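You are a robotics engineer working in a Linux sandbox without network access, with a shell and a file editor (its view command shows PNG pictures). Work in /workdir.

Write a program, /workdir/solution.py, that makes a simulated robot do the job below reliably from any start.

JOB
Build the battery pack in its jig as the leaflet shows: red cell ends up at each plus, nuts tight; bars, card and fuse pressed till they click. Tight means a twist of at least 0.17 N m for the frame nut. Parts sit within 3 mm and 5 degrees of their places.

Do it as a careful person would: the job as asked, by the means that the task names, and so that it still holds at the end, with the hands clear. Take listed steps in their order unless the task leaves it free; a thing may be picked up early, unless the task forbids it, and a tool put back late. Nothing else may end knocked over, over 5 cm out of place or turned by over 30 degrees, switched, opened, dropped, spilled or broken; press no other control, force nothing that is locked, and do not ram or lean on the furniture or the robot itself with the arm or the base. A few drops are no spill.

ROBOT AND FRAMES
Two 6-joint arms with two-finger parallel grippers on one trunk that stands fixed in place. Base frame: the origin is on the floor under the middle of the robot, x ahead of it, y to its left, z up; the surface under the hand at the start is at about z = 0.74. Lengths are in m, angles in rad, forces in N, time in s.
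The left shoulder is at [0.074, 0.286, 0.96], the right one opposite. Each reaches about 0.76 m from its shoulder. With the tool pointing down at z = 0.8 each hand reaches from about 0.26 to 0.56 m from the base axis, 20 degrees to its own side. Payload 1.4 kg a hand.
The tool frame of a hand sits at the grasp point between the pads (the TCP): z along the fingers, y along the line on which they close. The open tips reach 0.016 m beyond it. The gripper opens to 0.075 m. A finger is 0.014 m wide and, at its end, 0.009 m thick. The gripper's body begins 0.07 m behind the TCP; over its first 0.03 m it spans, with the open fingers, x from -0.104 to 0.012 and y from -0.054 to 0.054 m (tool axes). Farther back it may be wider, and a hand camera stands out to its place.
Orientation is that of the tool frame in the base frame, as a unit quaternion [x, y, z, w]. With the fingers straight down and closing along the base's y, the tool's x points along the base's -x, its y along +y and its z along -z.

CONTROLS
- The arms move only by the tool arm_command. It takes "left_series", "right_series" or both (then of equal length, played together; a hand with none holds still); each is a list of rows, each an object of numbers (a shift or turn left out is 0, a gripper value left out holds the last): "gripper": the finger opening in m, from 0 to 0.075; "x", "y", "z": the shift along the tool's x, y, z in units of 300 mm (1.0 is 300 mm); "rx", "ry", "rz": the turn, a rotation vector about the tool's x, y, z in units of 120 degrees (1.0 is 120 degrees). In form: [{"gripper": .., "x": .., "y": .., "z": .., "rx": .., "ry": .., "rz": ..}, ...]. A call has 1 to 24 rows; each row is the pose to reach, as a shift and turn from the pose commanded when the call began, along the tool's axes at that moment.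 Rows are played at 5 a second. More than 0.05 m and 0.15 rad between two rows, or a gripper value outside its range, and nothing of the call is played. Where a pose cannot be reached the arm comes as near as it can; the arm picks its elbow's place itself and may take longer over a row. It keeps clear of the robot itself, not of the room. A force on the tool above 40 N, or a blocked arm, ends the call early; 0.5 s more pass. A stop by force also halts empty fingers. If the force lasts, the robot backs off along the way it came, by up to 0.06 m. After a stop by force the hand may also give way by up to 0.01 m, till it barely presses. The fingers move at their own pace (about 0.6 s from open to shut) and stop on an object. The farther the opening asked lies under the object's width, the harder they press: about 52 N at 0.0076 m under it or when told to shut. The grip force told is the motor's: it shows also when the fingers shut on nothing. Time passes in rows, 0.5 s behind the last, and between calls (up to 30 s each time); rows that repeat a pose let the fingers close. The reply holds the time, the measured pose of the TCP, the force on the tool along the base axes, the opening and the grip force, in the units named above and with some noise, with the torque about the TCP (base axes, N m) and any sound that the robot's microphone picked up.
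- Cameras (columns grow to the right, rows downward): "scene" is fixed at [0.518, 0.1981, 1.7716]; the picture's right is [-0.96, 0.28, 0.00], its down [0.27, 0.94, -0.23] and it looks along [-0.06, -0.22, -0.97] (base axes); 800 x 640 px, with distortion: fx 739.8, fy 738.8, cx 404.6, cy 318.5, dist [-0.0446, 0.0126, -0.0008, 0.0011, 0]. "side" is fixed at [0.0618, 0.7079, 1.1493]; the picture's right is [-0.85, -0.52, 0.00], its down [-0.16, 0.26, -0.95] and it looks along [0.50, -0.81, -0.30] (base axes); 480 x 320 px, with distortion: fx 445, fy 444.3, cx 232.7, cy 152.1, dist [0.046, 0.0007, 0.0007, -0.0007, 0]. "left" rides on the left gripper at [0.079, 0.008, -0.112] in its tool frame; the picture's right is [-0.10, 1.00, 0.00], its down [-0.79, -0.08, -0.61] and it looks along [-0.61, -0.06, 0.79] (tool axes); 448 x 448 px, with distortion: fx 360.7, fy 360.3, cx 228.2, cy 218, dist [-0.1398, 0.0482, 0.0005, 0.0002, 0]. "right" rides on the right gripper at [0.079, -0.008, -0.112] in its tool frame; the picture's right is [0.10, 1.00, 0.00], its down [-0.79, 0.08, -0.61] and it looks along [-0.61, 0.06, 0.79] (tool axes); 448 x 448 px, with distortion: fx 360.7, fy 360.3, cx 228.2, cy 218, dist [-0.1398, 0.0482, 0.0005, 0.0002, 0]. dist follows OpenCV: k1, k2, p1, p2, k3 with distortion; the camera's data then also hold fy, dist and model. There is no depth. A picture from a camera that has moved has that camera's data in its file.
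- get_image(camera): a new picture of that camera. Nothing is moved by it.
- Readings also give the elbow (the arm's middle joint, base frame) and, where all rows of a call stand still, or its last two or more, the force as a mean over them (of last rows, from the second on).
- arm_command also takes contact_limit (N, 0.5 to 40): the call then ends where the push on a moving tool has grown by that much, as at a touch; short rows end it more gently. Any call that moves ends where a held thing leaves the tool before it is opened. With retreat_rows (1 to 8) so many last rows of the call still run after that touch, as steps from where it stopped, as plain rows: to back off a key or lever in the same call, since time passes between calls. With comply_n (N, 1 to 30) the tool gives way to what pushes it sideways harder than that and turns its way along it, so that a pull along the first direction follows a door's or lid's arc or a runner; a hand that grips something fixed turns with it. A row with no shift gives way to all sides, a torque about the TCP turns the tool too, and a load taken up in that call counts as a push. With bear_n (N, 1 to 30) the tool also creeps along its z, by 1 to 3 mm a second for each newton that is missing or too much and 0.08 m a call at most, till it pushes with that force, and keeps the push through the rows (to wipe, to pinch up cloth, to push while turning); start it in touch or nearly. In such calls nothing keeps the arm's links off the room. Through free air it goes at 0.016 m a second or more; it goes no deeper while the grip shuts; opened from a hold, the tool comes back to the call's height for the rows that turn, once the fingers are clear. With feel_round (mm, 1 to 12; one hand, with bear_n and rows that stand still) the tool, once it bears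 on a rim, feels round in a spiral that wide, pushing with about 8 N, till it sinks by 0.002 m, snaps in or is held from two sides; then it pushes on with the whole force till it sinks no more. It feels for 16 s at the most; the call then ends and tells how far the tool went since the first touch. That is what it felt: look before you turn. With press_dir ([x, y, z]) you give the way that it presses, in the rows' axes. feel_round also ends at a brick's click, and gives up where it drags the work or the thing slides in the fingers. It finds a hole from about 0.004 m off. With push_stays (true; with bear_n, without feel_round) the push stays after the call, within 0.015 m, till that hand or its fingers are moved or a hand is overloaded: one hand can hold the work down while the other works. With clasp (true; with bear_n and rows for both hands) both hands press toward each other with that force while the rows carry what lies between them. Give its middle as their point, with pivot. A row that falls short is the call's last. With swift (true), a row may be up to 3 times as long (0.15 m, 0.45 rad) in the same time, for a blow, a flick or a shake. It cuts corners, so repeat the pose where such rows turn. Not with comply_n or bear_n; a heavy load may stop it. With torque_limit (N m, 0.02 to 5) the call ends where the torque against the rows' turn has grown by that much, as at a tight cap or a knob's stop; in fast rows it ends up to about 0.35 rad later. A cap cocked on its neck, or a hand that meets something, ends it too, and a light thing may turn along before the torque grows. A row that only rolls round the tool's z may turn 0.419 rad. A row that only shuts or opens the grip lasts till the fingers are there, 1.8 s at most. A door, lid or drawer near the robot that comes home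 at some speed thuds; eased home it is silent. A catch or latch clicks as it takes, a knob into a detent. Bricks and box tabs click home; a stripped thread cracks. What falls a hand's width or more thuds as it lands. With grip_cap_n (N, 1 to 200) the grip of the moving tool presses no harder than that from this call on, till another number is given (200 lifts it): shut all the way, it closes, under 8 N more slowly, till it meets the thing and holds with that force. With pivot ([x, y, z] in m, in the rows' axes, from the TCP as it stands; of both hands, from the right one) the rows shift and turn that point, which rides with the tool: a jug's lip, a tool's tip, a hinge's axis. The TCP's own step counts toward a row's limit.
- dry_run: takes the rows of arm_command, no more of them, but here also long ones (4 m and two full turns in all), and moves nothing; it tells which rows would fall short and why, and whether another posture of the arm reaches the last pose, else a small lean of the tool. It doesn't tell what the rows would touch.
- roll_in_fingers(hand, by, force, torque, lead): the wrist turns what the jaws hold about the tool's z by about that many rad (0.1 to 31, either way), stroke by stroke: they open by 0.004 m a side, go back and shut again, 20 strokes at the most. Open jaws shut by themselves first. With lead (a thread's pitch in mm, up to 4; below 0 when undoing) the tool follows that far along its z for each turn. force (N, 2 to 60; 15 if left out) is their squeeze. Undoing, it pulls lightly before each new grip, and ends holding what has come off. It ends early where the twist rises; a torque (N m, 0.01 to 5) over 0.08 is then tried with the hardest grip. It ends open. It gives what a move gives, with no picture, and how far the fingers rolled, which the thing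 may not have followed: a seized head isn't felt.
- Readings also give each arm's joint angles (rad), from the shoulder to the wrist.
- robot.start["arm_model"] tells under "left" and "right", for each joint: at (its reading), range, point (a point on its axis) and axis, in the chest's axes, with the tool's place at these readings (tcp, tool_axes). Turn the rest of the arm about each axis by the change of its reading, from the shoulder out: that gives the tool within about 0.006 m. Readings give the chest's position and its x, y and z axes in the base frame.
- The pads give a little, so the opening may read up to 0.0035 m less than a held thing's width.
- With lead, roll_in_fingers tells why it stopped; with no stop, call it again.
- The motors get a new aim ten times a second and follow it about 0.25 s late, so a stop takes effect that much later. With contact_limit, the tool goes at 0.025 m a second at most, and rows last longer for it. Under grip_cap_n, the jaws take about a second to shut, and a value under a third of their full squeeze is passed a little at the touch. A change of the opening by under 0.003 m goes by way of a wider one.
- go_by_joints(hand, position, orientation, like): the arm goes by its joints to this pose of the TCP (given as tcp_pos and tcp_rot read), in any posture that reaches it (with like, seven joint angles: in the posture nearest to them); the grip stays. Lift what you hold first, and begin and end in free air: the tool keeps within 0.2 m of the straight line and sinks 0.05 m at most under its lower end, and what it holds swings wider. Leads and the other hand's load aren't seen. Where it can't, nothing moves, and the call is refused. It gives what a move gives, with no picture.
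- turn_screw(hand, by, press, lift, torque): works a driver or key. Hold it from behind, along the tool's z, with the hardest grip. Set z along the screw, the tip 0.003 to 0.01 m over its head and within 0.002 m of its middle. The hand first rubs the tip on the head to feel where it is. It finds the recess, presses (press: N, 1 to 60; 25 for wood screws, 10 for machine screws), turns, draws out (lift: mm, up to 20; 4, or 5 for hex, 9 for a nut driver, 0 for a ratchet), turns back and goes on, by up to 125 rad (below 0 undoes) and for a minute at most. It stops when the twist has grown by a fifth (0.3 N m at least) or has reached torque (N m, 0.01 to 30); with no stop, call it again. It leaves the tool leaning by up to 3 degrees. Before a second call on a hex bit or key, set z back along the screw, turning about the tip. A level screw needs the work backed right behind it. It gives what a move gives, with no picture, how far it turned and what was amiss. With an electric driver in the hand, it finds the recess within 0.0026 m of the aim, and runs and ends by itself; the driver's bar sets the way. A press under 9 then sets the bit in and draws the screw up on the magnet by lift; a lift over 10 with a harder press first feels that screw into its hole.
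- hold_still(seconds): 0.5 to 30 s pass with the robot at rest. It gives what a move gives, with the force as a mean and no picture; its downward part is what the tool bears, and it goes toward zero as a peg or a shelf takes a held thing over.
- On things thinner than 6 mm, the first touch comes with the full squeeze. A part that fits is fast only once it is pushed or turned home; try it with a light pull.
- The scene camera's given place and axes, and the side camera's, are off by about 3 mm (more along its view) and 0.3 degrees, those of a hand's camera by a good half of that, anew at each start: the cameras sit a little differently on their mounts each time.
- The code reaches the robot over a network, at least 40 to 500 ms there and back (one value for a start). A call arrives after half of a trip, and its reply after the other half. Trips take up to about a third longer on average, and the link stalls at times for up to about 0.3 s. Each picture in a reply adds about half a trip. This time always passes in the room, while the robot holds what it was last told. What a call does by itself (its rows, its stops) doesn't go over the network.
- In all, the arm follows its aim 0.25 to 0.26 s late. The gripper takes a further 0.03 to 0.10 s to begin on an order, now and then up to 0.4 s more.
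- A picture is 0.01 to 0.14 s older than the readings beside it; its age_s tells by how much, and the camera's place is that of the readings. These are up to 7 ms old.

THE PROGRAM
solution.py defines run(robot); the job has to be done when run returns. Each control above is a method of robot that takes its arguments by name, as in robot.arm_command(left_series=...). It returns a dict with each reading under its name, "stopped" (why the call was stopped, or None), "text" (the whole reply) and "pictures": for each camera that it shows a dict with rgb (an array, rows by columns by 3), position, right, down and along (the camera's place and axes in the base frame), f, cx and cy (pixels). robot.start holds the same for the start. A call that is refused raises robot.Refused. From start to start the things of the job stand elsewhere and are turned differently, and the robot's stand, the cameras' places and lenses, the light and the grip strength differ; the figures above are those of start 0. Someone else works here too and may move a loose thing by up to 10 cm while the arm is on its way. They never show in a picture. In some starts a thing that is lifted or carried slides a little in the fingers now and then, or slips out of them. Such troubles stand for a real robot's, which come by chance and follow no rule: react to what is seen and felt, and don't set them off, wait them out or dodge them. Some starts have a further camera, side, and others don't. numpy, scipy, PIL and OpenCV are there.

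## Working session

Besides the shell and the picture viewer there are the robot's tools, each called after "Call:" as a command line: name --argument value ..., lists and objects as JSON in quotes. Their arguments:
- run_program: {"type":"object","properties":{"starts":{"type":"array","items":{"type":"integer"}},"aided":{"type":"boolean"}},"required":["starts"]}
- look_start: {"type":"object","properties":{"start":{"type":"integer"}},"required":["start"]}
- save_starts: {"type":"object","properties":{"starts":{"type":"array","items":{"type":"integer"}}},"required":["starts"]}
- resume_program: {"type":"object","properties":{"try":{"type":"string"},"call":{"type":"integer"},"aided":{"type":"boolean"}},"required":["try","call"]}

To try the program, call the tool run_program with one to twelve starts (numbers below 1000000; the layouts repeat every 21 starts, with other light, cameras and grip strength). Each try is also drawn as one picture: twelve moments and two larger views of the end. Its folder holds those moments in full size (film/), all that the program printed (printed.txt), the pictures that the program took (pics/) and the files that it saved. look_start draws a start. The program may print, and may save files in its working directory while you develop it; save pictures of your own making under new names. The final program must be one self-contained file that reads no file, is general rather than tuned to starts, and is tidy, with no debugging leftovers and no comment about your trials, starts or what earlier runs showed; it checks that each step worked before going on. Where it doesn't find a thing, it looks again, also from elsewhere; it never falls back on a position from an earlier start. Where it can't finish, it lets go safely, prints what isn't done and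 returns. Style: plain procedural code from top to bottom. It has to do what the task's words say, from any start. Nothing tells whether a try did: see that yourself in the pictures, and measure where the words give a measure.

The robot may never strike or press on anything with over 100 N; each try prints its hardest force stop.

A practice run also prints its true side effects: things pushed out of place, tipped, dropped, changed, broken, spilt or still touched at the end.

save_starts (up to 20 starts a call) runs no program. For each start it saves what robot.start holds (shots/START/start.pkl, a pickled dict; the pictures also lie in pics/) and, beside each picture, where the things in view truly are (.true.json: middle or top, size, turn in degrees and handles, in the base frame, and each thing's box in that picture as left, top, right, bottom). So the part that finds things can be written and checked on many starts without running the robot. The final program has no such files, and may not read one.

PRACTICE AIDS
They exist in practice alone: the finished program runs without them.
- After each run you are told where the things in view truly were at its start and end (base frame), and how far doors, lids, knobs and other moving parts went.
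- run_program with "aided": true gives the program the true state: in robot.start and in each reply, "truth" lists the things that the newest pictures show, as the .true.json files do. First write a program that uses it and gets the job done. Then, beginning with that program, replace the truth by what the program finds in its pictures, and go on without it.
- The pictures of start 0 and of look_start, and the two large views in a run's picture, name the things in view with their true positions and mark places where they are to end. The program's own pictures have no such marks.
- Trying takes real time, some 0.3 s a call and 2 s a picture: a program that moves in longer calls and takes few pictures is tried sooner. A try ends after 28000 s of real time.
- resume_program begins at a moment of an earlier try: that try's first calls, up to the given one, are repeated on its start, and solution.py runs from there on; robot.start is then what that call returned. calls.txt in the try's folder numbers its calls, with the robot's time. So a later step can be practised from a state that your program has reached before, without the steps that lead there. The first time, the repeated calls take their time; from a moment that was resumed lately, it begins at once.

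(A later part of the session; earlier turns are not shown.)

```bash
cd /workdir; cat src/c_filter.py src/d_vision.py
```

```text
# ---------------------------------------------------------------- the arms

# Cross-sections of a finger in the tool frame: its far edge x, its thickness, and z.
FINGER = [(-4.6, 2.5, 15.3), (-17.8, 5.2, 0.7), (-29, 7.4, -12.3), (-55, 18.7, -39.5), (-94, 25, -55), (-94, 28, -63)]
FINGER_BACK = 6.4
FINGER_OUTLINE = np.array([(-41.1, 1.7, -25.2), (-17.8, 0.1, 0.7), (-4.6, 0.1, 15.2), (5.3, 0.2, 15.4),
                           (6.5, 2.4, 14.8), (6.1, 3.7, 9.5), (6.3, 7.4, -12.3), (6.5, 18.7, -39.5)])


def hand_blocks(gap):
    """The fingers, body, motor, boom and camera of a hand, each as eight corners in the tool frame."""
    blocks = []
    for side in BOTH:
        cuts = [lattice([z], (x, FINGER_BACK), side * (gap / 2 + np.array([0, thick]))) for x, thick, z in FINGER]
        blocks += [np.roll(np.vstack(pair), -1, 1) for pair in zip(cuts, cuts[1:])]
    camera = apply(pose((79, 0, -112), (0, -0.66, 0)), lattice((-12, 12), (-21, 21), (-23, 0)))
    return blocks + [lattice((-98, 8), (-54, 54), (-100, -63)), lattice((-76, -10), (-33, 33), (-205, -100)),
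                     lattice((-10, 79), (-14, 14), (-129, -115)), camera]


def chain(arm, joints):
    """The tool's pose at these joint angles, and the motion that each joint gives it."""
    link, motions = np.eye(4), []
    for axis, point, angle in zip(arm.axes, arm.points, joints - arm.at):
        along = link[:3, :3] @ axis
        motions.append(np.r_[np.cross(apply(link, point), along), along])
        link = link @ pose(point, axis * angle) @ pose(-point)
    return link @ arm.tool, np.transpose(motions)


def bends(arm, tools):
    """The angles between the links that bring the tool to each of these poses."""
    shoulder, upper, fore, neck = arm.links
    x, y, height = np.moveaxis(tools[..., :3, :3] @ arm.wrist + tools[..., :3, 3] - arm.foot, -1, 0)
    swing = np.arctan2(y, x)
    cos, sin = np.cos(swing)[..., None], np.sin(swing)[..., None]
    outward = cos * tools[..., 0, :3] + sin * tools[..., 1, :3]
    sideways = cos * tools[..., 1, :3] - sin * tools[..., 0, :3]
    lean = np.arctan2(outward[..., 2], -tools[..., 2, 2])
    hinge = np.cos(lean)[..., None] * outward + np.sin(lean)[..., None] * tools[..., 2, :3]
    out, up = np.hypot(x, y) - shoulder - neck * np.sin(lean), height + neck * np.cos(lean)
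    elbow = np.arccos(np.clip((out ** 2 + up ** 2 - upper ** 2 - fore ** 2) / (2 * upper * fore), -1, 1))
    lift = np.arctan2(out, up) - np.arctan2(fore * np.sin(elbow), upper + fore * np.cos(elbow))
    return np.stack([swing, lift, elbow, np.pi - lean - lift - elbow, np.arcsin(np.clip(sideways[..., 2], -1, 1)),
                     np.arctan2(hinge[..., 1], -hinge[..., 0])], -1)


def joints_for(arm, tools):
    return arm.at + arm.signs * (bends(arm, tools) - arm.bends)


def read_pose(reply, name):
    return pose(1000 * np.array(reply[name + "_tcp_pos"]), Rotation.from_quat(reply[name + "_tcp_rot"]).as_rotvec())


def camera_pose(picture):
    return pose_of_axes([picture["right"], picture["down"], picture["along"]], 1000 * np.array(picture["position"]))


def add_arm(name, side, start):
    model = start["arm_model"][name]
    used = [i for i, axis in enumerate(model["axis"]) if any(axis)]
    chest = pose_of_axes(start["chest axes"], 1000 * np.array(start["chest position"]))
    axes = np.array(model["axis"])[used] @ chest[:3, :3].T
    points = apply(chest, 1000 * np.array(model["point"])[used])
    tool = chest @ pose_of_axes(model["tool_axes"], 1000 * np.array(model["tcp"]))
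    wrist = points[5] + axes[5] * ((points[4] - points[5]) @ axes[5])
    arm = Record(name=name, kind="arm", side=side, axes=axes / length(axes)[:, None], points=points, tool=tool,
                 at=np.array(model["at"])[used], limits=np.array(model["range"])[used].T,
                 foot=np.r_[points[0, :2], points[1, 2]], wrist=apply(np.linalg.inv(tool), wrist),
                 links=(length((points[1] - points[0])[:2]), *length(np.diff([*points[1:4], wrist], axis=0))),
                 read=read_pose(start, name), gap=1000 * start[name + "_finger_gap"], slot=new_slot(18), held=None)
    arm.bends = bends(arm, tool)
    arm.signs = np.sign([(bends(arm, chain(arm, arm.at + 0.01 * e)[0]) - arm.bends) @ e for e in np.eye(6)])
    usual = pointing_down((400, side * 100, 820))
    arm.usual = joints_for(arm, usual)
    world.spread[arm.slot, arm.slot] = np.diag(np.repeat([0.045, 0.012, PLAY], 6) ** 2)
    arm.base = add_node(None, pose(arm.foot), [25] * 3 + [0.02] * 3)
    arm.mount = np.linalg.inv(arm.read) @ camera_pose(start["pictures"][name])
    arm.camera = add_node(arm, arm.mount, [2] * 3 + [0.004] * 3, balance=None)
    slope = (np.linalg.inv(adjoint(usual)) @ locate_hand(arm, usual)[1])[:3]
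    correct(slope, np.zeros(3), 8.0 ** 2 * np.eye(3), 1e3 * np.eye(3))
    return arm


# ---------------------------------------------------------------- the filter
# A node is a pose on a parent: the table, a hand or another part. An arm has an offset, a gain
# and some play at each joint, which tell where its hand truly is when it is read somewhere.

STATES = 192
PLAY = 0.003


def new_slot(size):
    world.used += size
    return slice(world.used - size, world.used)


def add_node(parent, local, doubt, kind="node", **fields):
    node = Record(slot=new_slot(6), kind=kind, **fields)
    world.nodes.append(node)
    settle(node, parent, local, doubt)
    return node


def settle(node, parent, local, doubt, about=None):
    """Puts a node on a parent anew, forgetting what was known of it."""
    node.parent, node.local = parent, local
    world.spread[node.slot] = world.spread[:, node.slot] = 0
    loosen(node, doubt, about)


def loosen(node, doubt, about=None):
    """Adds doubt along and round the parent's axes, about a point that is given in them."""
    if about is None:
        about = apply(node.local, node.shape.middle if hasattr(node, "shape") else np.zeros(3))
    root = adjoint(np.linalg.inv(node.local) @ pose(about)) * doubt
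    root[5] *= not is_round(node.kind)
    world.spread[node.slot, node.slot] += root @ root.T


def locate_hand(arm, read):
    joints = joints_for(arm, read)
    zero, gain, play = world.state[arm.slot].reshape(3, 6)
    tool, motions = chain(arm, joints + zero + gain * (joints - arm.usual) + play)
    base, slope = locate(arm.base)
    base = base @ pose(-arm.foot)
    slope[:, arm.slot] = adjoint(base) @ np.hstack([motions, motions * (joints - arm.usual), motions])
    return base @ tool, slope


def locate(node):
    """A node's pose in the base frame, and how it moves with the filter's states."""
    if node is None:
        return np.eye(4), np.zeros((6, STATES))
    if node.kind == "arm":
        return locate_hand(node, node.read)
    place, slope = locate(node.parent)
    place = place @ node.local
    slope[:, node.slot] += adjoint(place)
    return place, slope


def where(node):
    return locate(node)[0]


def joints_to_reach(arm, targets):
    """The joint angles that the arm reads when its hand is truly at each of these poses."""
    zero, gain, play = world.state[arm.slot].reshape(3, 6)
    joints = joints_for(arm, pose(arm.foot) @ np.linalg.inv(arm.base.local) @ targets)
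    return (joints - zero - play + gain * arm.usual) / (1 + gain)


def reading_for(arm, target):
    return chain(arm, joints_to_reach(arm, target))[0]


def unsettle(arm, keep=0.3, size=1.7 * PLAY):
    """Forgets how the play in the joints lies, all but a share; a change of the load calls for this."""
    play = slice(arm.slot.stop - 6, arm.slot.stop)
    world.state[play] *= keep
    world.spread[play] *= keep
    world.spread[:, play] *= keep
    world.spread[play, play] += (1 - keep ** 2) * size ** 2 * np.eye(6)


def note_pose(arm, read):
    """Takes a new reading. The play in the joints is the less known the farther they have moved."""
    keep = np.exp(-np.abs(joints_for(arm, read) - joints_for(arm, arm.read)).max() / 0.25)
    unsettle(arm, keep, PLAY)
    arm.read = read


def correct(slope, found, floor, weight):
    """Takes in a best fit that was found with the prior slope . spread . slope' + floor and this information."""
    link = world.spread @ slope.T
    prior = slope @ link + floor
    world.state += link @ np.linalg.solve(prior, found)
    world.spread -= link @ np.linalg.solve(np.eye(len(found)) + weight @ prior, weight) @ link.T
    world.spread = (world.spread + world.spread.T) / 2
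    for node in world.nodes:
        node.local = moved(node.local, world.state[node.slot])
        world.state[node.slot] = 0


# ---------------------------------------------------------------- pictures

def project(shot, points):
    """Pixels of points that are given in the camera's axes."""
    depth = np.maximum(points[..., 2], 5)
    x, y = points[..., 0] / depth, points[..., 1] / depth
    k1, k2, p1, p2, k3 = shot.dist
    r2 = np.minimum(x * x + y * y, 1.5)
    scale = 1 + r2 * (k1 + r2 * (k2 + r2 * k3))
    bent = [x * scale + 2 * p1 * x * y + p2 * (r2 + 2 * x * x), y * scale + p1 * (r2 + 2 * y * y) + 2 * p2 * x * y]
    return np.stack(bent, -1) * shot.focus + shot.centre


def pixels_of(shot, points):
    return project(shot, apply(np.linalg.inv(where(shot.camera)), points))


def sample(image, pixels, outside=0):
    """The image at a grid of pixels (rows by columns by 2)."""
    return cv2.remap(image, np.float32(pixels), None, cv2.INTER_LINEAR, borderValue=(outside,) * 4)


def blur(image, width):
    return cv2.GaussianBlur(image, (0, 0), width)


def fill(mask, pixels, value=1):
    cv2.fillConvexPoly(mask, cv2.convexHull(np.int32(np.round(np.clip(pixels, -9999, 9999)))), value)


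def tint_of(rgb):
    """Red against green, and yellow against blue, whatever the brightness."""
    red, green, blue = np.moveaxis(rgb, -1, 0)
    return np.stack([red - green, (red + green) / 2 - blue], -1) / (rgb.mean(-1, keepdims=True) + 12)


def gradients(rgb):
    smooth = blur(rgb, 0.6)
    return [cv2.Sobel(smooth, cv2.CV_32F, dx, 1 - dx, ksize=1) / 2 for dx in (1, 0)]


def edge_field(rgb):
    """Each pixel's edge as a vector at twice its angle, near 1 long where it is clear."""
    gx, gy = gradients(rgb)
    xx, yy, xy = (gx * gx).sum(2), (gy * gy).sum(2), (gx * gy).sum(2)
    faint = (0.05 * blur(rgb.mean(2), 2) + 3) ** 2
    return np.dstack([xx - yy, 2 * xy]) / (xx + yy + faint)[..., None]


def robot_mask(shot):
    """Where the robot hides the view."""
    mask = np.zeros(shot.rgb.shape[:2], np.uint8)
    for arm in world.arms:
        if shot.camera is arm.camera:
            for block in hand_blocks(arm.gap)[:-3]:
                fill(mask, project(shot, apply(np.linalg.inv(arm.camera.local), block)))
        elif shot.camera is world.scene:
            hand, joints = where(arm), bends(arm, arm.read)
            for block in hand_blocks(arm.gap):
                fill(mask, pixels_of(shot, apply(hand, block + 8 * np.sign(block - block.mean(0)))))
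            leans = np.cumsum(np.r_[0, joints[1:4]]) + (np.pi / 2, 0, 0, 0)
            links = np.c_[np.outer(np.sin(leans), (np.cos(joints[0]), np.sin(joints[0]))), np.cos(leans)]
            knots = arm.foot + np.cumsum(links * np.array(arm.links)[:, None], 0)
            for ends in zip(knots, knots[1:]):
                fill(mask, pixels_of(shot, np.vstack([end + 50 * lattice(BOTH, BOTH, BOTH) for end in ends])))
    return cv2.dilate(mask, np.ones((7, 7), np.uint8))


def white_balance(shot):
    """The gains that give the table, which is the greenest of the wide surfaces, its usual colour."""
    pixels = pixels_of(shot, lattice(np.arange(330, 630, 5), np.arange(-300, 300, 5), [table_level()]))[None]
    colours = sample(blur(shot.rgb, 1), pixels)[sample(shot.mask, pixels, 1) == 0]
    redness = tint_of(colours)[:, 0]
    gains = TABLE_RGB / np.median(colours[redness <= np.percentile(redness, 30)], 0)
    return np.float32(gains / gains.mean())


def develop(picture, camera):
    """Works out from a picture all that the fits need."""
    rgb = np.float32(picture["rgb"])
    shot = Record(camera=camera, rgb=rgb, dist=picture.get("dist", np.zeros(5)), gradients=gradients(rgb),
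                  focus=np.array([picture["f"], picture.get("fy", picture["f"])]),
                  centre=np.array([picture["cx"], picture["cy"]]), field=edge_field(rgb), likeness={})
    shot.mask = robot_mask(shot)
    if camera.balance is None:
        camera.balance = white_balance(shot)
    shot.tint = tint_of(blur(rgb, 0.7) * camera.balance)
    shot.glare = blur(np.float32(np.sort(rgb, 2)[..., 1] > 235), 0.7)
    return shot


def colour_map(shot, index):
    """From 0 to 1: how like a colour each pixel is."""
    if index not in shot.likeness:
        line, width, washed = list(COLOURS.values())[index]
        likeness = washed * shot.glare
        for start, end in np.float32([line[:-1], line[1:]]).transpose(1, 0, 2):
            share = np.clip((shot.tint - start) @ (end - start) / length(end - start) ** 2, 0, 1)[..., None]
            likeness = np.maximum(likeness, np.exp(-0.5 * (length(shot.tint - start - share * (end - start)) / width) ** 2))
        shot.likeness[index] = likeness
    return shot.likeness[index]


# ---------------------------------------------------------------- fitting parts to a picture

def is_hidden(eye, points, blockers):
    """Which points lie behind a solid of one of these (shape, pose) pairs."""
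    hidden = np.zeros(len(points), bool)
    rays = (points - eye) / length(points - eye)[:, None]
    for shape, place in blockers:
        middle = apply(place, shape.middle) - eye
        near = np.flatnonzero(middle @ middle - (rays @ middle) ** 2 < shape.radius ** 2)
        if not len(near):
            continue
        start = apply(np.linalg.inv(place), eye)
        ray = (points[near] - eye) @ place[:3, :3] + 1e-9
        for solid in shape.solids:
            a, b = (solid.low + 0.3 - start) / ray, (solid.high - 0.3 - start) / ray
            enter, leave = np.minimum(a, b).max(1), np.maximum(a, b).min(1)
            if solid.round:
                away, radius = start[:2] - (solid.low + solid.high)[:2] / 2, (solid.high - solid.low)[0] / 2 - 0.3
                square, dot = (ray[:, :2] ** 2).sum(1), ray[:, :2] @ away
                half = np.sqrt(np.maximum(dot ** 2 - square * (away @ away - radius ** 2), 0))
                enter, leave = np.maximum(enter, (-dot - half) / square), np.minimum(leave, (half - dot) / square)
            hidden[near] |= np.maximum(enter, 0) < np.minimum(leave, 1)
    return hidden


def facing_edges(shape, place, eye):
    """The edge samples of a shape that face the eye, as rows of point and direction."""
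    toward = apply(np.linalg.inv(place), eye) - shape.edges[:, :3]
    a, b = ((toward * shape.edges[:, k:k + 3]).sum(1) > 0 for k in (6, 9))
    rows = shape.edges[np.where(shape.edges[:, 12] > 0, a != b, a | b)]
    return np.c_[apply(place, rows[:, :3]), rows[:, 3:6] @ place[:3, :3].T]


def in_sight(shot, camera, subjects, blockers):
    """The edge samples and colour probes of these (shape, pose) pairs that a camera at this pose sees."""
    edges, probes, colours, eye = [], [], [], camera[:3, 3]
    for shape, place in subjects:
        edges.append(facing_edges(shape, place, eye))
        toward = apply(np.linalg.inv(place), eye) - shape.probes[:, :3]
        facing = np.flatnonzero((toward * shape.probes[:, 3:]).sum(1) > 0.4 * length(toward))
        facing = facing[np.random.default_rng(0).permutation(len(facing))[:150]]
        probes.append(apply(place, shape.probes[facing, :3]))
        colours.append(shape.colours[facing])
    edges, probes, colours = np.vstack(edges), np.vstack(probes), np.concatenate(colours)
    points = np.vstack([edges[:, :3], probes])
    local = apply(np.linalg.inv(camera), points)
    pixels = project(shot, local)
    seen = (length(local[:, :2]) < 1.1 * local[:, 2]) & (sample(shot.mask, pixels[None], 1)[0] == 0)
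    seen &= ((pixels > 4) & (pixels < np.array(shot.mask.shape[::-1]) - 5)).all(1)
    seen[seen] = ~is_hidden(eye, points[seen], blockers)
    on_edge, on_face = seen[:len(edges)], seen[len(edges):]
    return Record(edges=edges[on_edge], probes=probes[on_face], colours=colours[on_face], share=on_edge.mean())


def flow(shot, view, points):
    """The pixels of points, and how they move with a small motion of the frame they are given in."""
    pixels = project(shot, apply(view, points))
    shifts = np.stack([project(shot, apply(view, points + 0.01 * e)) - pixels for e in np.eye(3)], -1) / 0.01
    return pixels, np.concatenate([shifts, np.cross(points[:, None], shifts)], -1)


def edge_flow(shot, view, edges):
    """As flow, with each sample's normal and length in the picture."""
    pixels, slopes = flow(shot, view, edges[:, :3])
    along = np.einsum("nij,nj->ni", slopes[..., :3], edges[:, 3:])
    size = length(along) + 1e-9
    return pixels, slopes, along[:, ::-1] * (1, -1) / size[:, None], size


def rough_search(shot, view, sight, prior):
    """The motion within the prior that best lays the model over the picture's edges and colours."""
    pixels, slopes, normals, size = edge_flow(shot, view, sight.edges[::len(sight.edges) // 250 + 1])
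    doubled = np.float32(np.c_[normals[:, 0] ** 2 - normals[:, 1] ** 2, 2 * normals.prod(1)] * size[:, None] / size.sum())
    every = len(sight.probes) // 80 + 1
    spots, spot_slopes = flow(shot, view, sight.probes[::every])
    colours = sight.colours[::every]
    root = np.linalg.cholesky(prior)
    _, widths, modes = np.linalg.svd((slopes @ root).reshape(-1, 6) / np.sqrt(len(pixels)), full_matrices=False)
    modes, best, reach = root @ modes.T / widths, np.zeros(6), 3 * widths
    while reach[0] > 1.6:
        step = 1.5
        while np.prod(2 * (reach // step) + 1) > 5000:
            step *= 1.15
        tries = best + lattice(*[np.arange(-n, n + 1) * step for n in reach // step])
        motions = np.float32(tries @ modes.T)
        moved_pixels = (motions @ np.float32(slopes).reshape(-1, 6).T).reshape(len(tries), -1, 2) + np.float32(pixels)
        score = sample(blur(shot.field, 0.5 * step), moved_pixels).reshape(len(tries), -1) @ doubled.ravel()
        score *= max(1, step / 2.5)
        for colour in set(colours):
            moved_spots = spots[colours == colour] + np.einsum("nij,tj->tni", spot_slopes[colours == colour], motions)
            score += 0.5 * sample(colour_map(shot, colour), moved_spots).sum(1) / len(spots)
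        best = tries[np.argmax(score - 0.006 * ((tries / widths) ** 2).sum(1))]
        reach = np.minimum(reach, step if step > 1.5 else 0)
    return modes @ best


def nearest_edges(shot, pixels, normals, reach):
    """How far along its normal each sample finds an edge in the picture, and how clear that is (0 to 1)."""
    steps = np.arange(-reach - 0.5, reach + 0.6, 0.5)
    line = pixels[:, None] + normals[:, None] * steps[:, None]
    aside = (normals[:, ::-1] * (1, -1))[:, None]
    gx, gy = (sum(sample(image, line + k * aside) for k in (-1, 0, 1)) / 3 for image in shot.gradients)
    nx, ny = normals.T[:, :, None, None]
    across, along = length(gx * nx + gy * ny), length(gx * ny - gy * nx)
    faint = 0.02 * sample(shot.rgb, line).mean((1, 2))[:, None] + 2
    inner = across[:, 1:-1]
    peak = (inner >= across[:, :-2]) & (inner > across[:, 2:]) & (inner > faint) & (inner > 1.5 * along[:, 1:-1])
    merit = peak * np.sqrt(np.minimum(inner, 30)) * np.exp(-(steps[1:-1] / reach) ** 2)
    best = merit.argmax(1) + 1
    a, b, c = (across[np.arange(len(pixels)), best + k] for k in (-1, 0, 1))
    clarity = (merit.max(1) > 0) * np.minimum(0.4 * b / faint[:, 0], 1)
    return steps[best] + 0.25 * (a - c) / np.minimum(a - 2 * b + c, -1e-6), clarity


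def fine_search(shot, view, edges, prior, motion):
    """Draws the model's edges onto the picture's: the motion, its information and the share that fits."""
    stiffness = np.linalg.inv(prior)
    for reach in (3, 2.5, 2):
        pixels, slopes, normals, size = edge_flow(shot, moved(view, motion), edges)
        misses, found = nearest_edges(shot, pixels, normals, reach)
        rows, worth, step = np.einsum("ni,nij->nj", normals, slopes), np.minimum(size, 6) / 3, np.zeros(6)
        for _ in range(4):
            weights = worth * found / (1 + ((misses - rows @ step) * 2.5 / reach) ** 2) ** 2
            weight = rows.T @ (rows * weights[:, None])
            step = np.linalg.solve(weight + stiffness, rows.T @ (weights * misses) - stiffness @ motion)
        motion = motion + step
    return motion, weight, np.average(found * (np.abs(misses - rows @ step) < 1), weights=worth)


def colour_match(shot, view, sight):
    """From 0 to 1: how well the colours agree, away from the blurred edges. The worst colour counts most."""
    spots, outline = project(shot, apply(view, sight.probes)), project(shot, apply(view, sight.edges[:, :3]))
    clear = np.minimum(length(spots[:, None] - outline).min(1) / 2.5, 1) ** 2 + 1e-6
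    matches, weights = [0.5], [0.5]
    for colour in set(sight.colours):
        own = sight.colours == colour
        likeness = sample(colour_map(shot, colour), spots[None, own])[0]
        matches.append(np.average(np.r_[likeness, 0.5], weights=np.r_[clear[own], 0.5]))
        weights.append(min(clear[own].sum(), 12))
    return 1 / np.average(1 / (np.array(matches) + 0.2), weights=weights) - 0.2


def fit(shot, subjects, blockers, prior):
    """Fits (shape, pose) pairs to a picture as one body. The motion is given in the first one's frame."""
    into = np.linalg.inv(subjects[0][1])
    subjects, blockers = ([(shape, into @ place) for shape, place in pairs] for pairs in (subjects, blockers))
    camera = into @ where(shot.camera)
    view = np.linalg.inv(camera)
    sight = in_sight(shot, camera, subjects, subjects + blockers)
    if len(sight.edges) < 15:
        return None
    motion = rough_search(shot, view, sight, prior)
    sight = in_sight(shot, np.linalg.inv(moved(view, motion)), subjects, subjects + blockers)
    if len(sight.edges) < 15:
        return None
    motion, weight, support = fine_search(shot, view, sight.edges, prior, motion)
    colour = colour_match(shot, moved(view, motion), sight)
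    return Record(motion=motion, weight=weight, support=support, colour=colour, share=sight.share,
                  quality=support + 0.6 * colour)


def relative_slope(node, camera):
    """How a node moves against the camera, in its own axes, with the filter's states."""
    place, slope = locate(node)
    return np.linalg.inv(adjoint(place)) @ (slope - locate(camera)[1])


def known(*left_out):
    return [thing for thing in world.things if thing.found and not any(thing is other for other in left_out)]


def placed(things):
    return [(thing.shape, where(thing)) for thing in things]
```

```bash
cd /workdir; cat src/e_find.py src/h_seats.py src/i_look.py
```

```text
# ---------------------------------------------------------------- following the parts

def verdict(result):
    """True if a fit shows its part, False if the part is clearly not there, None if it cannot tell."""
    if result is None or result.share < 0.15:
        return None
    if result.support > 0.4 and result.colour > 0.25 and result.quality > 0.8:
        return True
    return False if result.share > 0.4 and (result.quality < 0.6 or result.support < 0.35) else None


def picture_floor(shot, thing):
    """What one picture cannot tell about a part, however many edges agree: its distance most of all."""
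    ray = apply(np.linalg.inv(where(thing)), where(shot.camera)[:3, 3]) - thing.shape.middle
    pixel = length(ray) / shot.focus[0]
    root = np.zeros((6, 7))
    root[:, :6] = np.diag(pixel * np.repeat([0.2, 0.3 / thing.shape.radius], 3))
    root[:3, 6] = ray * 0.2 * pixel / thing.shape.radius
    root = adjoint(pose(thing.shape.middle)) @ root
    return root @ root.T


def fit_part(shot, thing):
    slope, floor = relative_slope(thing, shot.camera), picture_floor(shot, thing)
    result = fit(shot, placed([thing]), placed(known(thing)), slope @ world.spread @ slope.T + floor)
    if result is not None:
        result.slope, result.floor = slope, floor
    return result


def track(shot, thing):
    """Fits one part and, if it is seen, takes the fit in."""
    result = thing.result = fit_part(shot, thing)
    if verdict(result):
        correct(result.slope, result.motion, result.floor, result.weight)
    return verdict(result)


def calibrate_camera(shot, arm):
    """Finds where a hand's camera sits from the outline of the fingers."""
    edges = np.array([np.r_[start + part * (end - start), (end - start) * 1.5 / length(end - start)]
                      for side in BOTH for line in [(FINGER_OUTLINE + (0, arm.gap / 2, 0)) * (1, side, 1)]
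                      for start, end in zip(line, line[1:]) for part in evenly(0, 1, 1.5 / length(end - start))])
    slope, floor = relative_slope(arm, arm.camera), np.diag([0.2, 0.2, 0.4, 0.002, 0.002, 0.002]) ** 2
    view, prior = np.linalg.inv(arm.camera.local), slope @ world.spread @ slope.T + floor
    motion = rough_search(shot, view, Record(edges=edges, probes=np.zeros((0, 3)), colours=np.zeros(0)), prior)
    motion, weight, support = fine_search(shot, view, edges, prior, motion)
    if support > 0.5:
        correct(slope, motion, floor, weight)
        shot.mask = robot_mask(shot)


def align(shot):
    """Finds roughly where the camera is from all that stands on the table."""
    things = [thing for thing in known() if thing.parent.kind != "arm"]
    slope, floor = relative_slope(things[0], shot.camera), np.diag(np.repeat([1.5, 0.006], 3) ** 2)
    result = fit(shot, placed(things), [], slope @ world.spread @ slope.T + floor)
    world.last = result
    if result is not None and result.support > 0.35:
        correct(slope, result.motion, floor, result.weight)


# ---------------------------------------------------------------- the table from above

CELL = 2
MAP_X, MAP_Y = np.arange(100, 950, CELL), np.arange(-650, 650, CELL)


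def map_index(points):
    """The row and column of the table's maps at these points."""
    return (points[..., :2] - np.float32((MAP_X[0], MAP_Y[0]))) / CELL


def table_level():
    return world.table.local[2, 3]


def plan_view(shot, height):
    """For each cell of the maps, the pixel that shows it if it lies so high above the table."""
    points = lattice(MAP_X, MAP_Y, [table_level() + height]).reshape(len(MAP_X), len(MAP_Y), 3)
    local = apply(np.linalg.inv(where(shot.camera)), points)
    return np.where((length(local[..., :2]) < 1.1 * local[..., 2])[..., None], project(shot, local), -9)


def silhouettes(shot, things, margin):
    mask = np.zeros_like(shot.mask)
    view = np.linalg.inv(where(shot.camera))
    for shape, place in placed(things):
        for corners in shape.corners:
            local = apply(view @ place, corners)
            if (length(local[:, :2]) < 1.2 * local[:, 2]).any():
                fill(mask, project(shot, local))
    return cv2.dilate(mask, np.ones((2 * margin + 1,) * 2, np.uint8))


def survey_table(shot):
    """Maps the table top, and the heights of what stands on it and is not a part of the job."""
    pixels = plan_view(shot, 0)
    in_view = sample(shot.mask, pixels, 1) == 0
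    bare = in_view & (length(blur(sample(shot.tint, pixels), 1) - tint_of(TABLE_RGB)) < 0.075)
    square = np.ones((3, 3), np.uint8)
    bare = cv2.morphologyEx(np.uint8(bare), cv2.MORPH_OPEN, square)
    if world.top is None:
        _, labels, sizes, _ = cv2.connectedComponentsWithStats(bare)
        world.top = np.zeros_like(bare)
        for label in np.flatnonzero(sizes[1:, 4] > 0.1 * sizes[1:, 4].max()) + 1:
            world.top[labels == label] = 1
        fill(world.top, np.argwhere(world.top)[:, ::-1])
    behind = np.cumsum(cv2.erode(world.top, square, iterations=10), 0) > 0
    strange = behind & in_view & (bare == 0) & (sample(silhouettes(shot, known(), 3), pixels) == 0)
    _, labels, sizes, _ = cv2.connectedComponentsWithStats(cv2.morphologyEx(np.uint8(strange), cv2.MORPH_OPEN, square))
    large = (labels > 0) & (sizes[labels, 4] * CELL ** 2 > 15000)
    ramp = LEAFLET_SLOPE * CELL * np.cumsum(np.maximum.accumulate(large, 0), 0)
    heights = np.maximum(ramp, np.where((labels > 0) & ~large, STRANGER_HEIGHT, 0))
    world.strangers = np.float32(np.where(in_view, heights, np.maximum(ramp, world.strangers)))
    world.leaflets = cv2.morphologyEx(np.uint8(large), cv2.MORPH_OPEN, square, iterations=15) | (ramp > 80)


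LEAFLET_SLOPE = 1.9
STRANGER_HEIGHT = 70


def height_map(things):
    """How high these parts reach above the table, cell by cell."""
    heights = np.zeros((len(MAP_X), len(MAP_Y)), np.float32)
    blocks = [apply(place, corners) for shape, place in placed(things) for corners in shape.corners]
    for block in sorted(blocks, key=lambda corners: corners[:, 2].max()):
        fill(heights, map_index(block)[:, ::-1], float(block[:, 2].max() - table_level()))
    return heights


def map_cells(points):
    cells = np.int32(map_index(points) + 0.5)
    return np.clip(cells[..., 0], 0, len(MAP_X) - 1), np.clip(cells[..., 1], 0, len(MAP_Y) - 1)


# ---------------------------------------------------------------- finding a part anew

ON_END, ON_BACK, ON_FACE, ON_HEAD = (0, 0, 0), (0, 90, 0), (0, -90, 0), (180, 0, 0)
FIXED = ("jig", "cell rack", "card rack")
# The ways in which each kind may lie, the usual one first.
RESTS = {kind: [ON_END] for kind in SOLIDS} | {"fuse": [ON_BACK], "card": [ON_BACK, ON_FACE], "frame": [ON_END, ON_BACK, ON_FACE]}
RESTS |= {kind: [ON_END, ON_BACK] for kind in SOLIDS if kind.endswith(("cell", "nut", "bar"))}


def resting(shape, turn):
    """The pose of a part that is turned so (in degrees), with its middle over the origin and lying on z = 0."""
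    place = pose(turn=np.array(turn) * DEG)
    low = min(apply(place, corners)[:, 2].min() for corners in shape.corners)
    return pose((*-apply(place, shape.middle)[:2], -low)) @ place


def stencil(shape, rest):
    """A part from straight above: its level, its edges and colours at about that level, and a ring round it."""
    eye = np.array([0.0, 0.0, 1e5])
    edges = facing_edges(shape, rest, eye)
    edges = edges[~is_hidden(eye, edges[:, :3], [(shape, rest)]) & (length(edges[:, 3:5]) > 0.1)]
    level = np.median(edges[:, 2])
    probes = apply(rest, shape.probes[:, :3])
    upward = (shape.probes[:, 3:] @ rest[2, :3] > 0.4) & (np.abs(probes[:, 2] - level) < 9)
    upward &= ~is_hidden(eye, probes, [(shape, rest)])
    hull = cv2.convexHull(np.float32(apply(rest, np.vstack(shape.corners))[:, :2]))
    around = lattice(*[np.arange(low - 7, high + 7, 2.0) for low, high in zip(hull.min(0)[0], hull.max(0)[0])])
    ring = around[[2.5 < -cv2.pointPolygonTest(hull, tuple(point), True) < 7 for point in around]]
    return level, edges[np.abs(edges[:, 2] - level) < 4], probes[upward, :2], shape.colours[upward], ring


def stencil_score(image, points, weights):
    """The weighted sum of the image at these points round each cell."""
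    cells = np.int32(np.round(points / CELL))
    half = np.abs(cells).max(0)
    kernel = np.zeros(2 * half + 1, np.float32)
    np.add.at(kernel, tuple((cells + half).T), weights)
    return cv2.filter2D(image, -1, kernel, borderType=cv2.BORDER_CONSTANT)


def likely_places(shot, thing, rest, count):
    """The poses in which a part that rests so is most like what the picture shows."""
    level, edges, probes, colours, ring = stencil(thing.shape, rest)
    pixels = plan_view(shot, level)
    taken = silhouettes(shot, [other for other in known(thing) if other.kind not in FIXED or thing.kind in FIXED], 0)
    free = sample(shot.mask | taken, pixels, 1) == 0
    allowed = free & (cv2.dilate(world.top, np.ones((9, 9), np.uint8)) > 0) & (world.leaflets == 0)
    if not allowed.any():
        return []
    window = tuple(slice(max(0, k.min() - 20), k.max() + 20) for k in np.nonzero(allowed))
    pixels, free, allowed = pixels[window], free[window], allowed[window]
    field = [blur(layer * free, 0.8) for layer in cv2.split(edge_field(sample(shot.rgb, pixels)))]
    maps = {colour: sample(colour_map(shot, colour), pixels) * free for colour in set(colours)}
    main = np.bincount(colours).argmax()
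    span = np.pi / 2 if thing.kind in FIXED else np.pi
    yaws = [0] if is_round(thing.kind) and abs(rest[2, 2]) > 0.9 else evenly(-span, span, max(6 / thing.shape.radius, 6 * DEG))
    best, best_yaw = np.full(free.shape, -1, np.float32), np.zeros(free.shape)
    for yaw in yaws:
        turn = pose(turn=(0, 0, yaw))[:2, :2].T
        size, angle = length(edges[:, 3:5]), 2 * (np.arctan2(edges[:, 4], edges[:, 3]) + yaw)
        score = sum(stencil_score(layer, edges[:, :2] @ turn, wave * size / size.sum())
                    for layer, wave in zip(field, (np.cos(angle), -np.sin(angle))))
        for colour, image in maps.items():
            points = probes[colours == colour]
            weights = np.full(len(points), (0.25 + 0.25 * (colour == main) * len(maps)) / len(points) / len(maps))
            if colour == main:
                points, weights = np.vstack([points, ring]), np.r_[weights, np.full(len(ring), -0.3 / len(ring))]
            score += stencil_score(image, points @ turn, weights)
        best_yaw[score > best] = yaw
        best = np.maximum(best, score)
    best[~allowed] = -1
    places = []
    for _ in range(count):
        row, column = np.unravel_index(best.argmax(), best.shape)
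        at = (MAP_X[window[0]][row], MAP_Y[window[1]][column], table_level())
        places.append((pose(at, (0, 0, best_yaw[row, column])) @ rest, level))
        cv2.circle(best, (int(column), int(row)), 6, -1, -1)
    return places


def homes_of(thing):
    """The places in the racks where such a part may stand."""
    if thing.kind.endswith("cell"):
        return [("cell rack", pose((x, y, 4))) for x, y in RACK_HOLES]
    return {"card": [("card rack", pose((-25, 0, 4.3), (0, 0.05, 0)))],
            "fuse": [("card rack", pose((29.3, 0, 5.9)))]}.get(thing.kind, [])


def first(kind):
    return next(thing for thing in world.things if thing.kind == kind)


def guesses(shot, thing, turns):
    """Where a part may be, as (parent, pose on it, doubt, head start)."""
    for kind, local in homes_of(thing):
        rack = first(kind)
        if rack.found and all(length(offset(where(rack) @ local, where(other))[:3]) > 8 for other in known(thing, rack)):
            yield rack, local, [0.8, 0.8, 0.3, 0.02, 0.03, 0.02], 0.1
    ground, eye = height_map([other for other in known(thing) if other.kind in FIXED]), where(shot.camera)[:3, 3]
    for turn in turns:
        for place, level in likely_places(shot, thing, resting(thing.shape, turn), 6):
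            height = float(ground[map_cells(apply(place, thing.shape.middle))])
            ray = eye - place[:3, 3] - (0, 0, level)
            yield (world.table, np.linalg.inv(where(world.table)) @ pose(ray * height / ray[2]) @ place,
                   [2, 2, 0.05, 0.001, 0.001, 0.1], -0.1 * (height > 0))


def is_possible(shot, thing, place):
    """A part cannot reach into another one. From afar, it is not taken to be where a near look missed it."""
    points = apply(place, (thing.shape.probes[:, :3] + thing.shape.middle) / 2)
    if shot.camera is world.scene and any(length(points.mean(0) - spot) < 12 for spot in thing.not_at):
        return False
    return all(is_inside(solid, apply(np.linalg.inv(where(other)), points), 0).mean() < 0.15
               for other in known(thing, thing.parent) for solid in other.shape.solids)


def search(shot, thing, turns, least):
    """Looks for a part all over a picture, in each of these ways of resting. If in vain, it stays as it was."""
    before, spread, results = (thing.parent, thing.local), world.spread.copy(), []
    for parent, local, doubt, head_start in guesses(shot, thing, turns):
        settle(thing, parent, local, doubt)
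        result = fit_part(shot, thing)
        if verdict(result) and result.share > 0.25 and is_possible(shot, thing, moved(where(thing), result.motion)):
            results.append((result.quality + head_start, parent, local, doubt, result))
    world.last = sorted(results, key=lambda entry: -entry[0])
    quality, *best = max(results, key=lambda entry: entry[0], default=[0])
    if quality > least:
        settle(thing, *best[:3])
        thing.found = thing.seen = bool(track(shot, thing))
    else:
        (thing.parent, thing.local), world.spread = before, spread

# ---------------------------------------------------------------- the leaflet

def seat(kind, base, at, depth, rest, clicks=False):
    """Where a part goes on another one, how far it sinks into it on the way, and by how much at the
    most it stands out when it has found its way in."""
    return Record(kind=kind, base=base, local=pose(at), depth=depth, rest=rest, clicks=clicks, thing=None)


def leaflet_steps():
    cells = [seat(kind, "holder", (ROW, POCKETS[i], 4.5), 13.2, 4)
             for kind, pockets in (("plus cell", (0, 1, 4, 5)), ("minus cell", (2, 3, 6, 7))) for i in pockets]
    return [seat("holder", "jig", (0, 0, 11.2), 6.8, 3), *cells,
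            seat("frame", "holder", (ROW, 0, 62.4), 25.6, 3),
            *[seat("nut", "holder", (ROW, y, 74.6), 13.4, 10) for y in POSTS],
            *[seat(kind, "holder", (ROW, y, 70.7), 3.9, 3, True)
              for kind, y in (("blue bar", -67.2), ("yellow bar", 0), ("red bar", 67.2))],
            seat("card", "holder", (-18.7, -35, 5), 12.7, 8, True),
            seat("fuse", "holder", (-18.7, 50.1, 6.7), 11, 7.5, True)]


def spot_on(base, local, depth=0, rest=0):
    return Record(base=base, local=local, depth=depth, rest=rest)


def pose_of(spot):
    return where(spot.base) @ spot.local

# ---------------------------------------------------------------- looking

NUDGED = np.array([2.5, 2.5, 0.1, 0.002, 0.002, 0.08])
SLID = np.array([2, 0.1, 2, 0.004, 0.07, 0.004])
IN_PLAY = np.array([0.5, 0.5, 0.1, 0.001, 0.001, 0.003])


def is_loose(thing):
    return thing.kind not in FIXED and thing.parent.kind != "arm" and all(thing is not seat.thing for seat in world.seats)


def follow(shot, thing):
    """Tracks a part; one that may have moved, and is not seen in its place, is sought a little way round."""
    thing.seen, before = track(shot, thing), world.spread.copy()
    if thing.parent.kind == "arm":
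        widenings = [2 * SLID, 3 * SLID]
    else:
        widenings = [2 * NUDGED] if thing.seen is False and is_loose(thing) else []
    for doubt in widenings:
        if not thing.seen:
            loosen(thing, doubt)
            thing.seen = track(shot, thing) or thing.seen
            world.spread = world.spread if thing.seen else before.copy()


def lose(thing):
    thing.not_at.append(apply(where(thing), thing.shape.middle))
    thing.found, thing.misses, thing.hunts = False, 0, 0


def look(arm):
    """Takes a picture with a hand's camera, and fits all that it shows."""
    picture = world.robot.get_image(camera=arm.name)["pictures"][arm.name]
    note_pose(arm, camera_pose(picture) @ np.linalg.inv(arm.mount))
    shot = develop(picture, arm.camera)
    if arm.gap > 25 and not arm.held:
        calibrate_camera(shot, arm)
    slope = relative_slope(first("jig"), arm.camera)[:3]
    if np.trace(slope @ world.spread @ slope.T) > 4 ** 2:
        align(shot)
    for thing in known():
        follow(shot, thing)
        thing.misses = 0 if thing.seen else thing.misses + (thing.seen is False)
        if thing.misses > 1 and is_loose(thing):
            lose(thing)
    return shot


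def look_from_above():
    return develop(world.robot.get_image(camera="scene")["pictures"]["scene"], world.scene)


def astray(shot):
    """The loose parts that are lost, or that a picture doesn't show in their places."""
    return [thing for thing in world.things if is_loose(thing)
            and (not thing.found or verdict(fit_part(shot, thing)) is False)]


def search_all(shot, things, ways, qualities):
    """Looks for these parts in so many of their ways of resting; the clearest finds are settled first."""
    for least in qualities:
        for thing in things:
            if not thing.seen:
                search(shot, thing, RESTS[thing.kind][:ways], least)


def hunt():
    """Looks for lost parts with the hands' cameras, first where they were last and then all over the table."""
    lost = [thing for thing in world.things if not thing.found and thing.hunts < 2]
    views = list(lattice((290, 430, 570), np.arange(-420, 421, 140)))
    for thing in lost:
        thing.hunts, thing.seen = thing.hunts + 1, None
    while views and not all(thing.found for thing in lost):
        sought = next(thing for thing in lost if not thing.found)
        homes = homes_of(sought)
        last = sought.not_at[-1] if sought.not_at else where(first(homes[0][0] if homes else "jig"))[:3, 3]
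        x, y = views.pop(length(np.array(views) - last[:2]).argmin())
        arm = world.arms[int(y < 0)]
        tool = pointing_down((0.7 * x + 50, y, table_level() + 150), 0, (x - 450) / 10 * DEG)
        if world.top[map_cells(np.array([x, y]))]:
            travel(arm, tool, 75)
            search_all(look(arm), [thing for thing in lost if not thing.found], None, [1.05])


def survey():
    """Checks the loose parts from above, and finds those that are not where they were."""
    if not astray(look_from_above()):
        return
    for arm in world.arms:
        park(arm)
    shot = look_from_above()
    things = astray(shot)
    for thing in things:
        thing.seen = None
    search_all(shot, things, None, [1.25, 1])
    hunt()
    for arm in world.arms:
        park(arm)
    survey_table(look_from_above())


def set_up(robot):
    """Parks the arms and finds all parts in the scene camera's picture."""
    world.__dict__.update(robot=robot, state=np.zeros(STATES), spread=np.zeros((STATES, STATES)), used=0, nodes=[],
                          top=None, strangers=0, clicks=0, seats=leaflet_steps())
    world.table = add_node(None, pose((0, 0, 740)), [0, 0, 10, 0, 0, 0])
    world.scene = add_node(None, camera_pose(robot.start["pictures"]["scene"]), [3, 3, 5] + [0.005] * 3, balance=None)
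    world.arms = [add_arm("left", 1, robot.start), add_arm("right", -1, robot.start)]
    kinds = [*FIXED, *sorted((seat.kind for seat in world.seats), key=lambda kind: -shape_of(kind).radius)]
    world.things = [add_node(world.table, np.eye(4), np.zeros(6), kind=kind, shape=shape_of(kind), found=False,
                             seen=None, misses=0, hunts=0, not_at=[]) for kind in kinds]
    for arm in world.arms:
        sweep(arm, np.linspace(joints_for(arm, arm.read), joints_for(arm, park_pose(arm)), 40), 75)
    find_parts(look_from_above())


def find_parts(shot):
    survey_table(shot)
    world.leaflets *= 0
    search_all(shot, [thing for thing in world.things if thing.shape.radius > 60], 1, [0])
    survey_table(shot)
    search_all(shot, world.things, 1, [1.25, 1])
    survey_table(shot)


def get_bearings():
    """Lets each hand look at the table from a few sides, which tells how far off its readings are."""
    x, y, _ = where(first("jig"))[:3, 3]
    for arm in world.arms:
        for ahead, aside, height, yaw, pitch in ((0, 130, 220, -20, 0), (60, 100, 160, -80, 20), (40, 150, 140, 45, 5)):
            at = (min(x, 380) + ahead, y / 2 + arm.side * aside, table_level() + height)
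            travel(arm, pointing_down(at, arm.side * yaw * DEG, pitch * DEG))
            look(arm)
```

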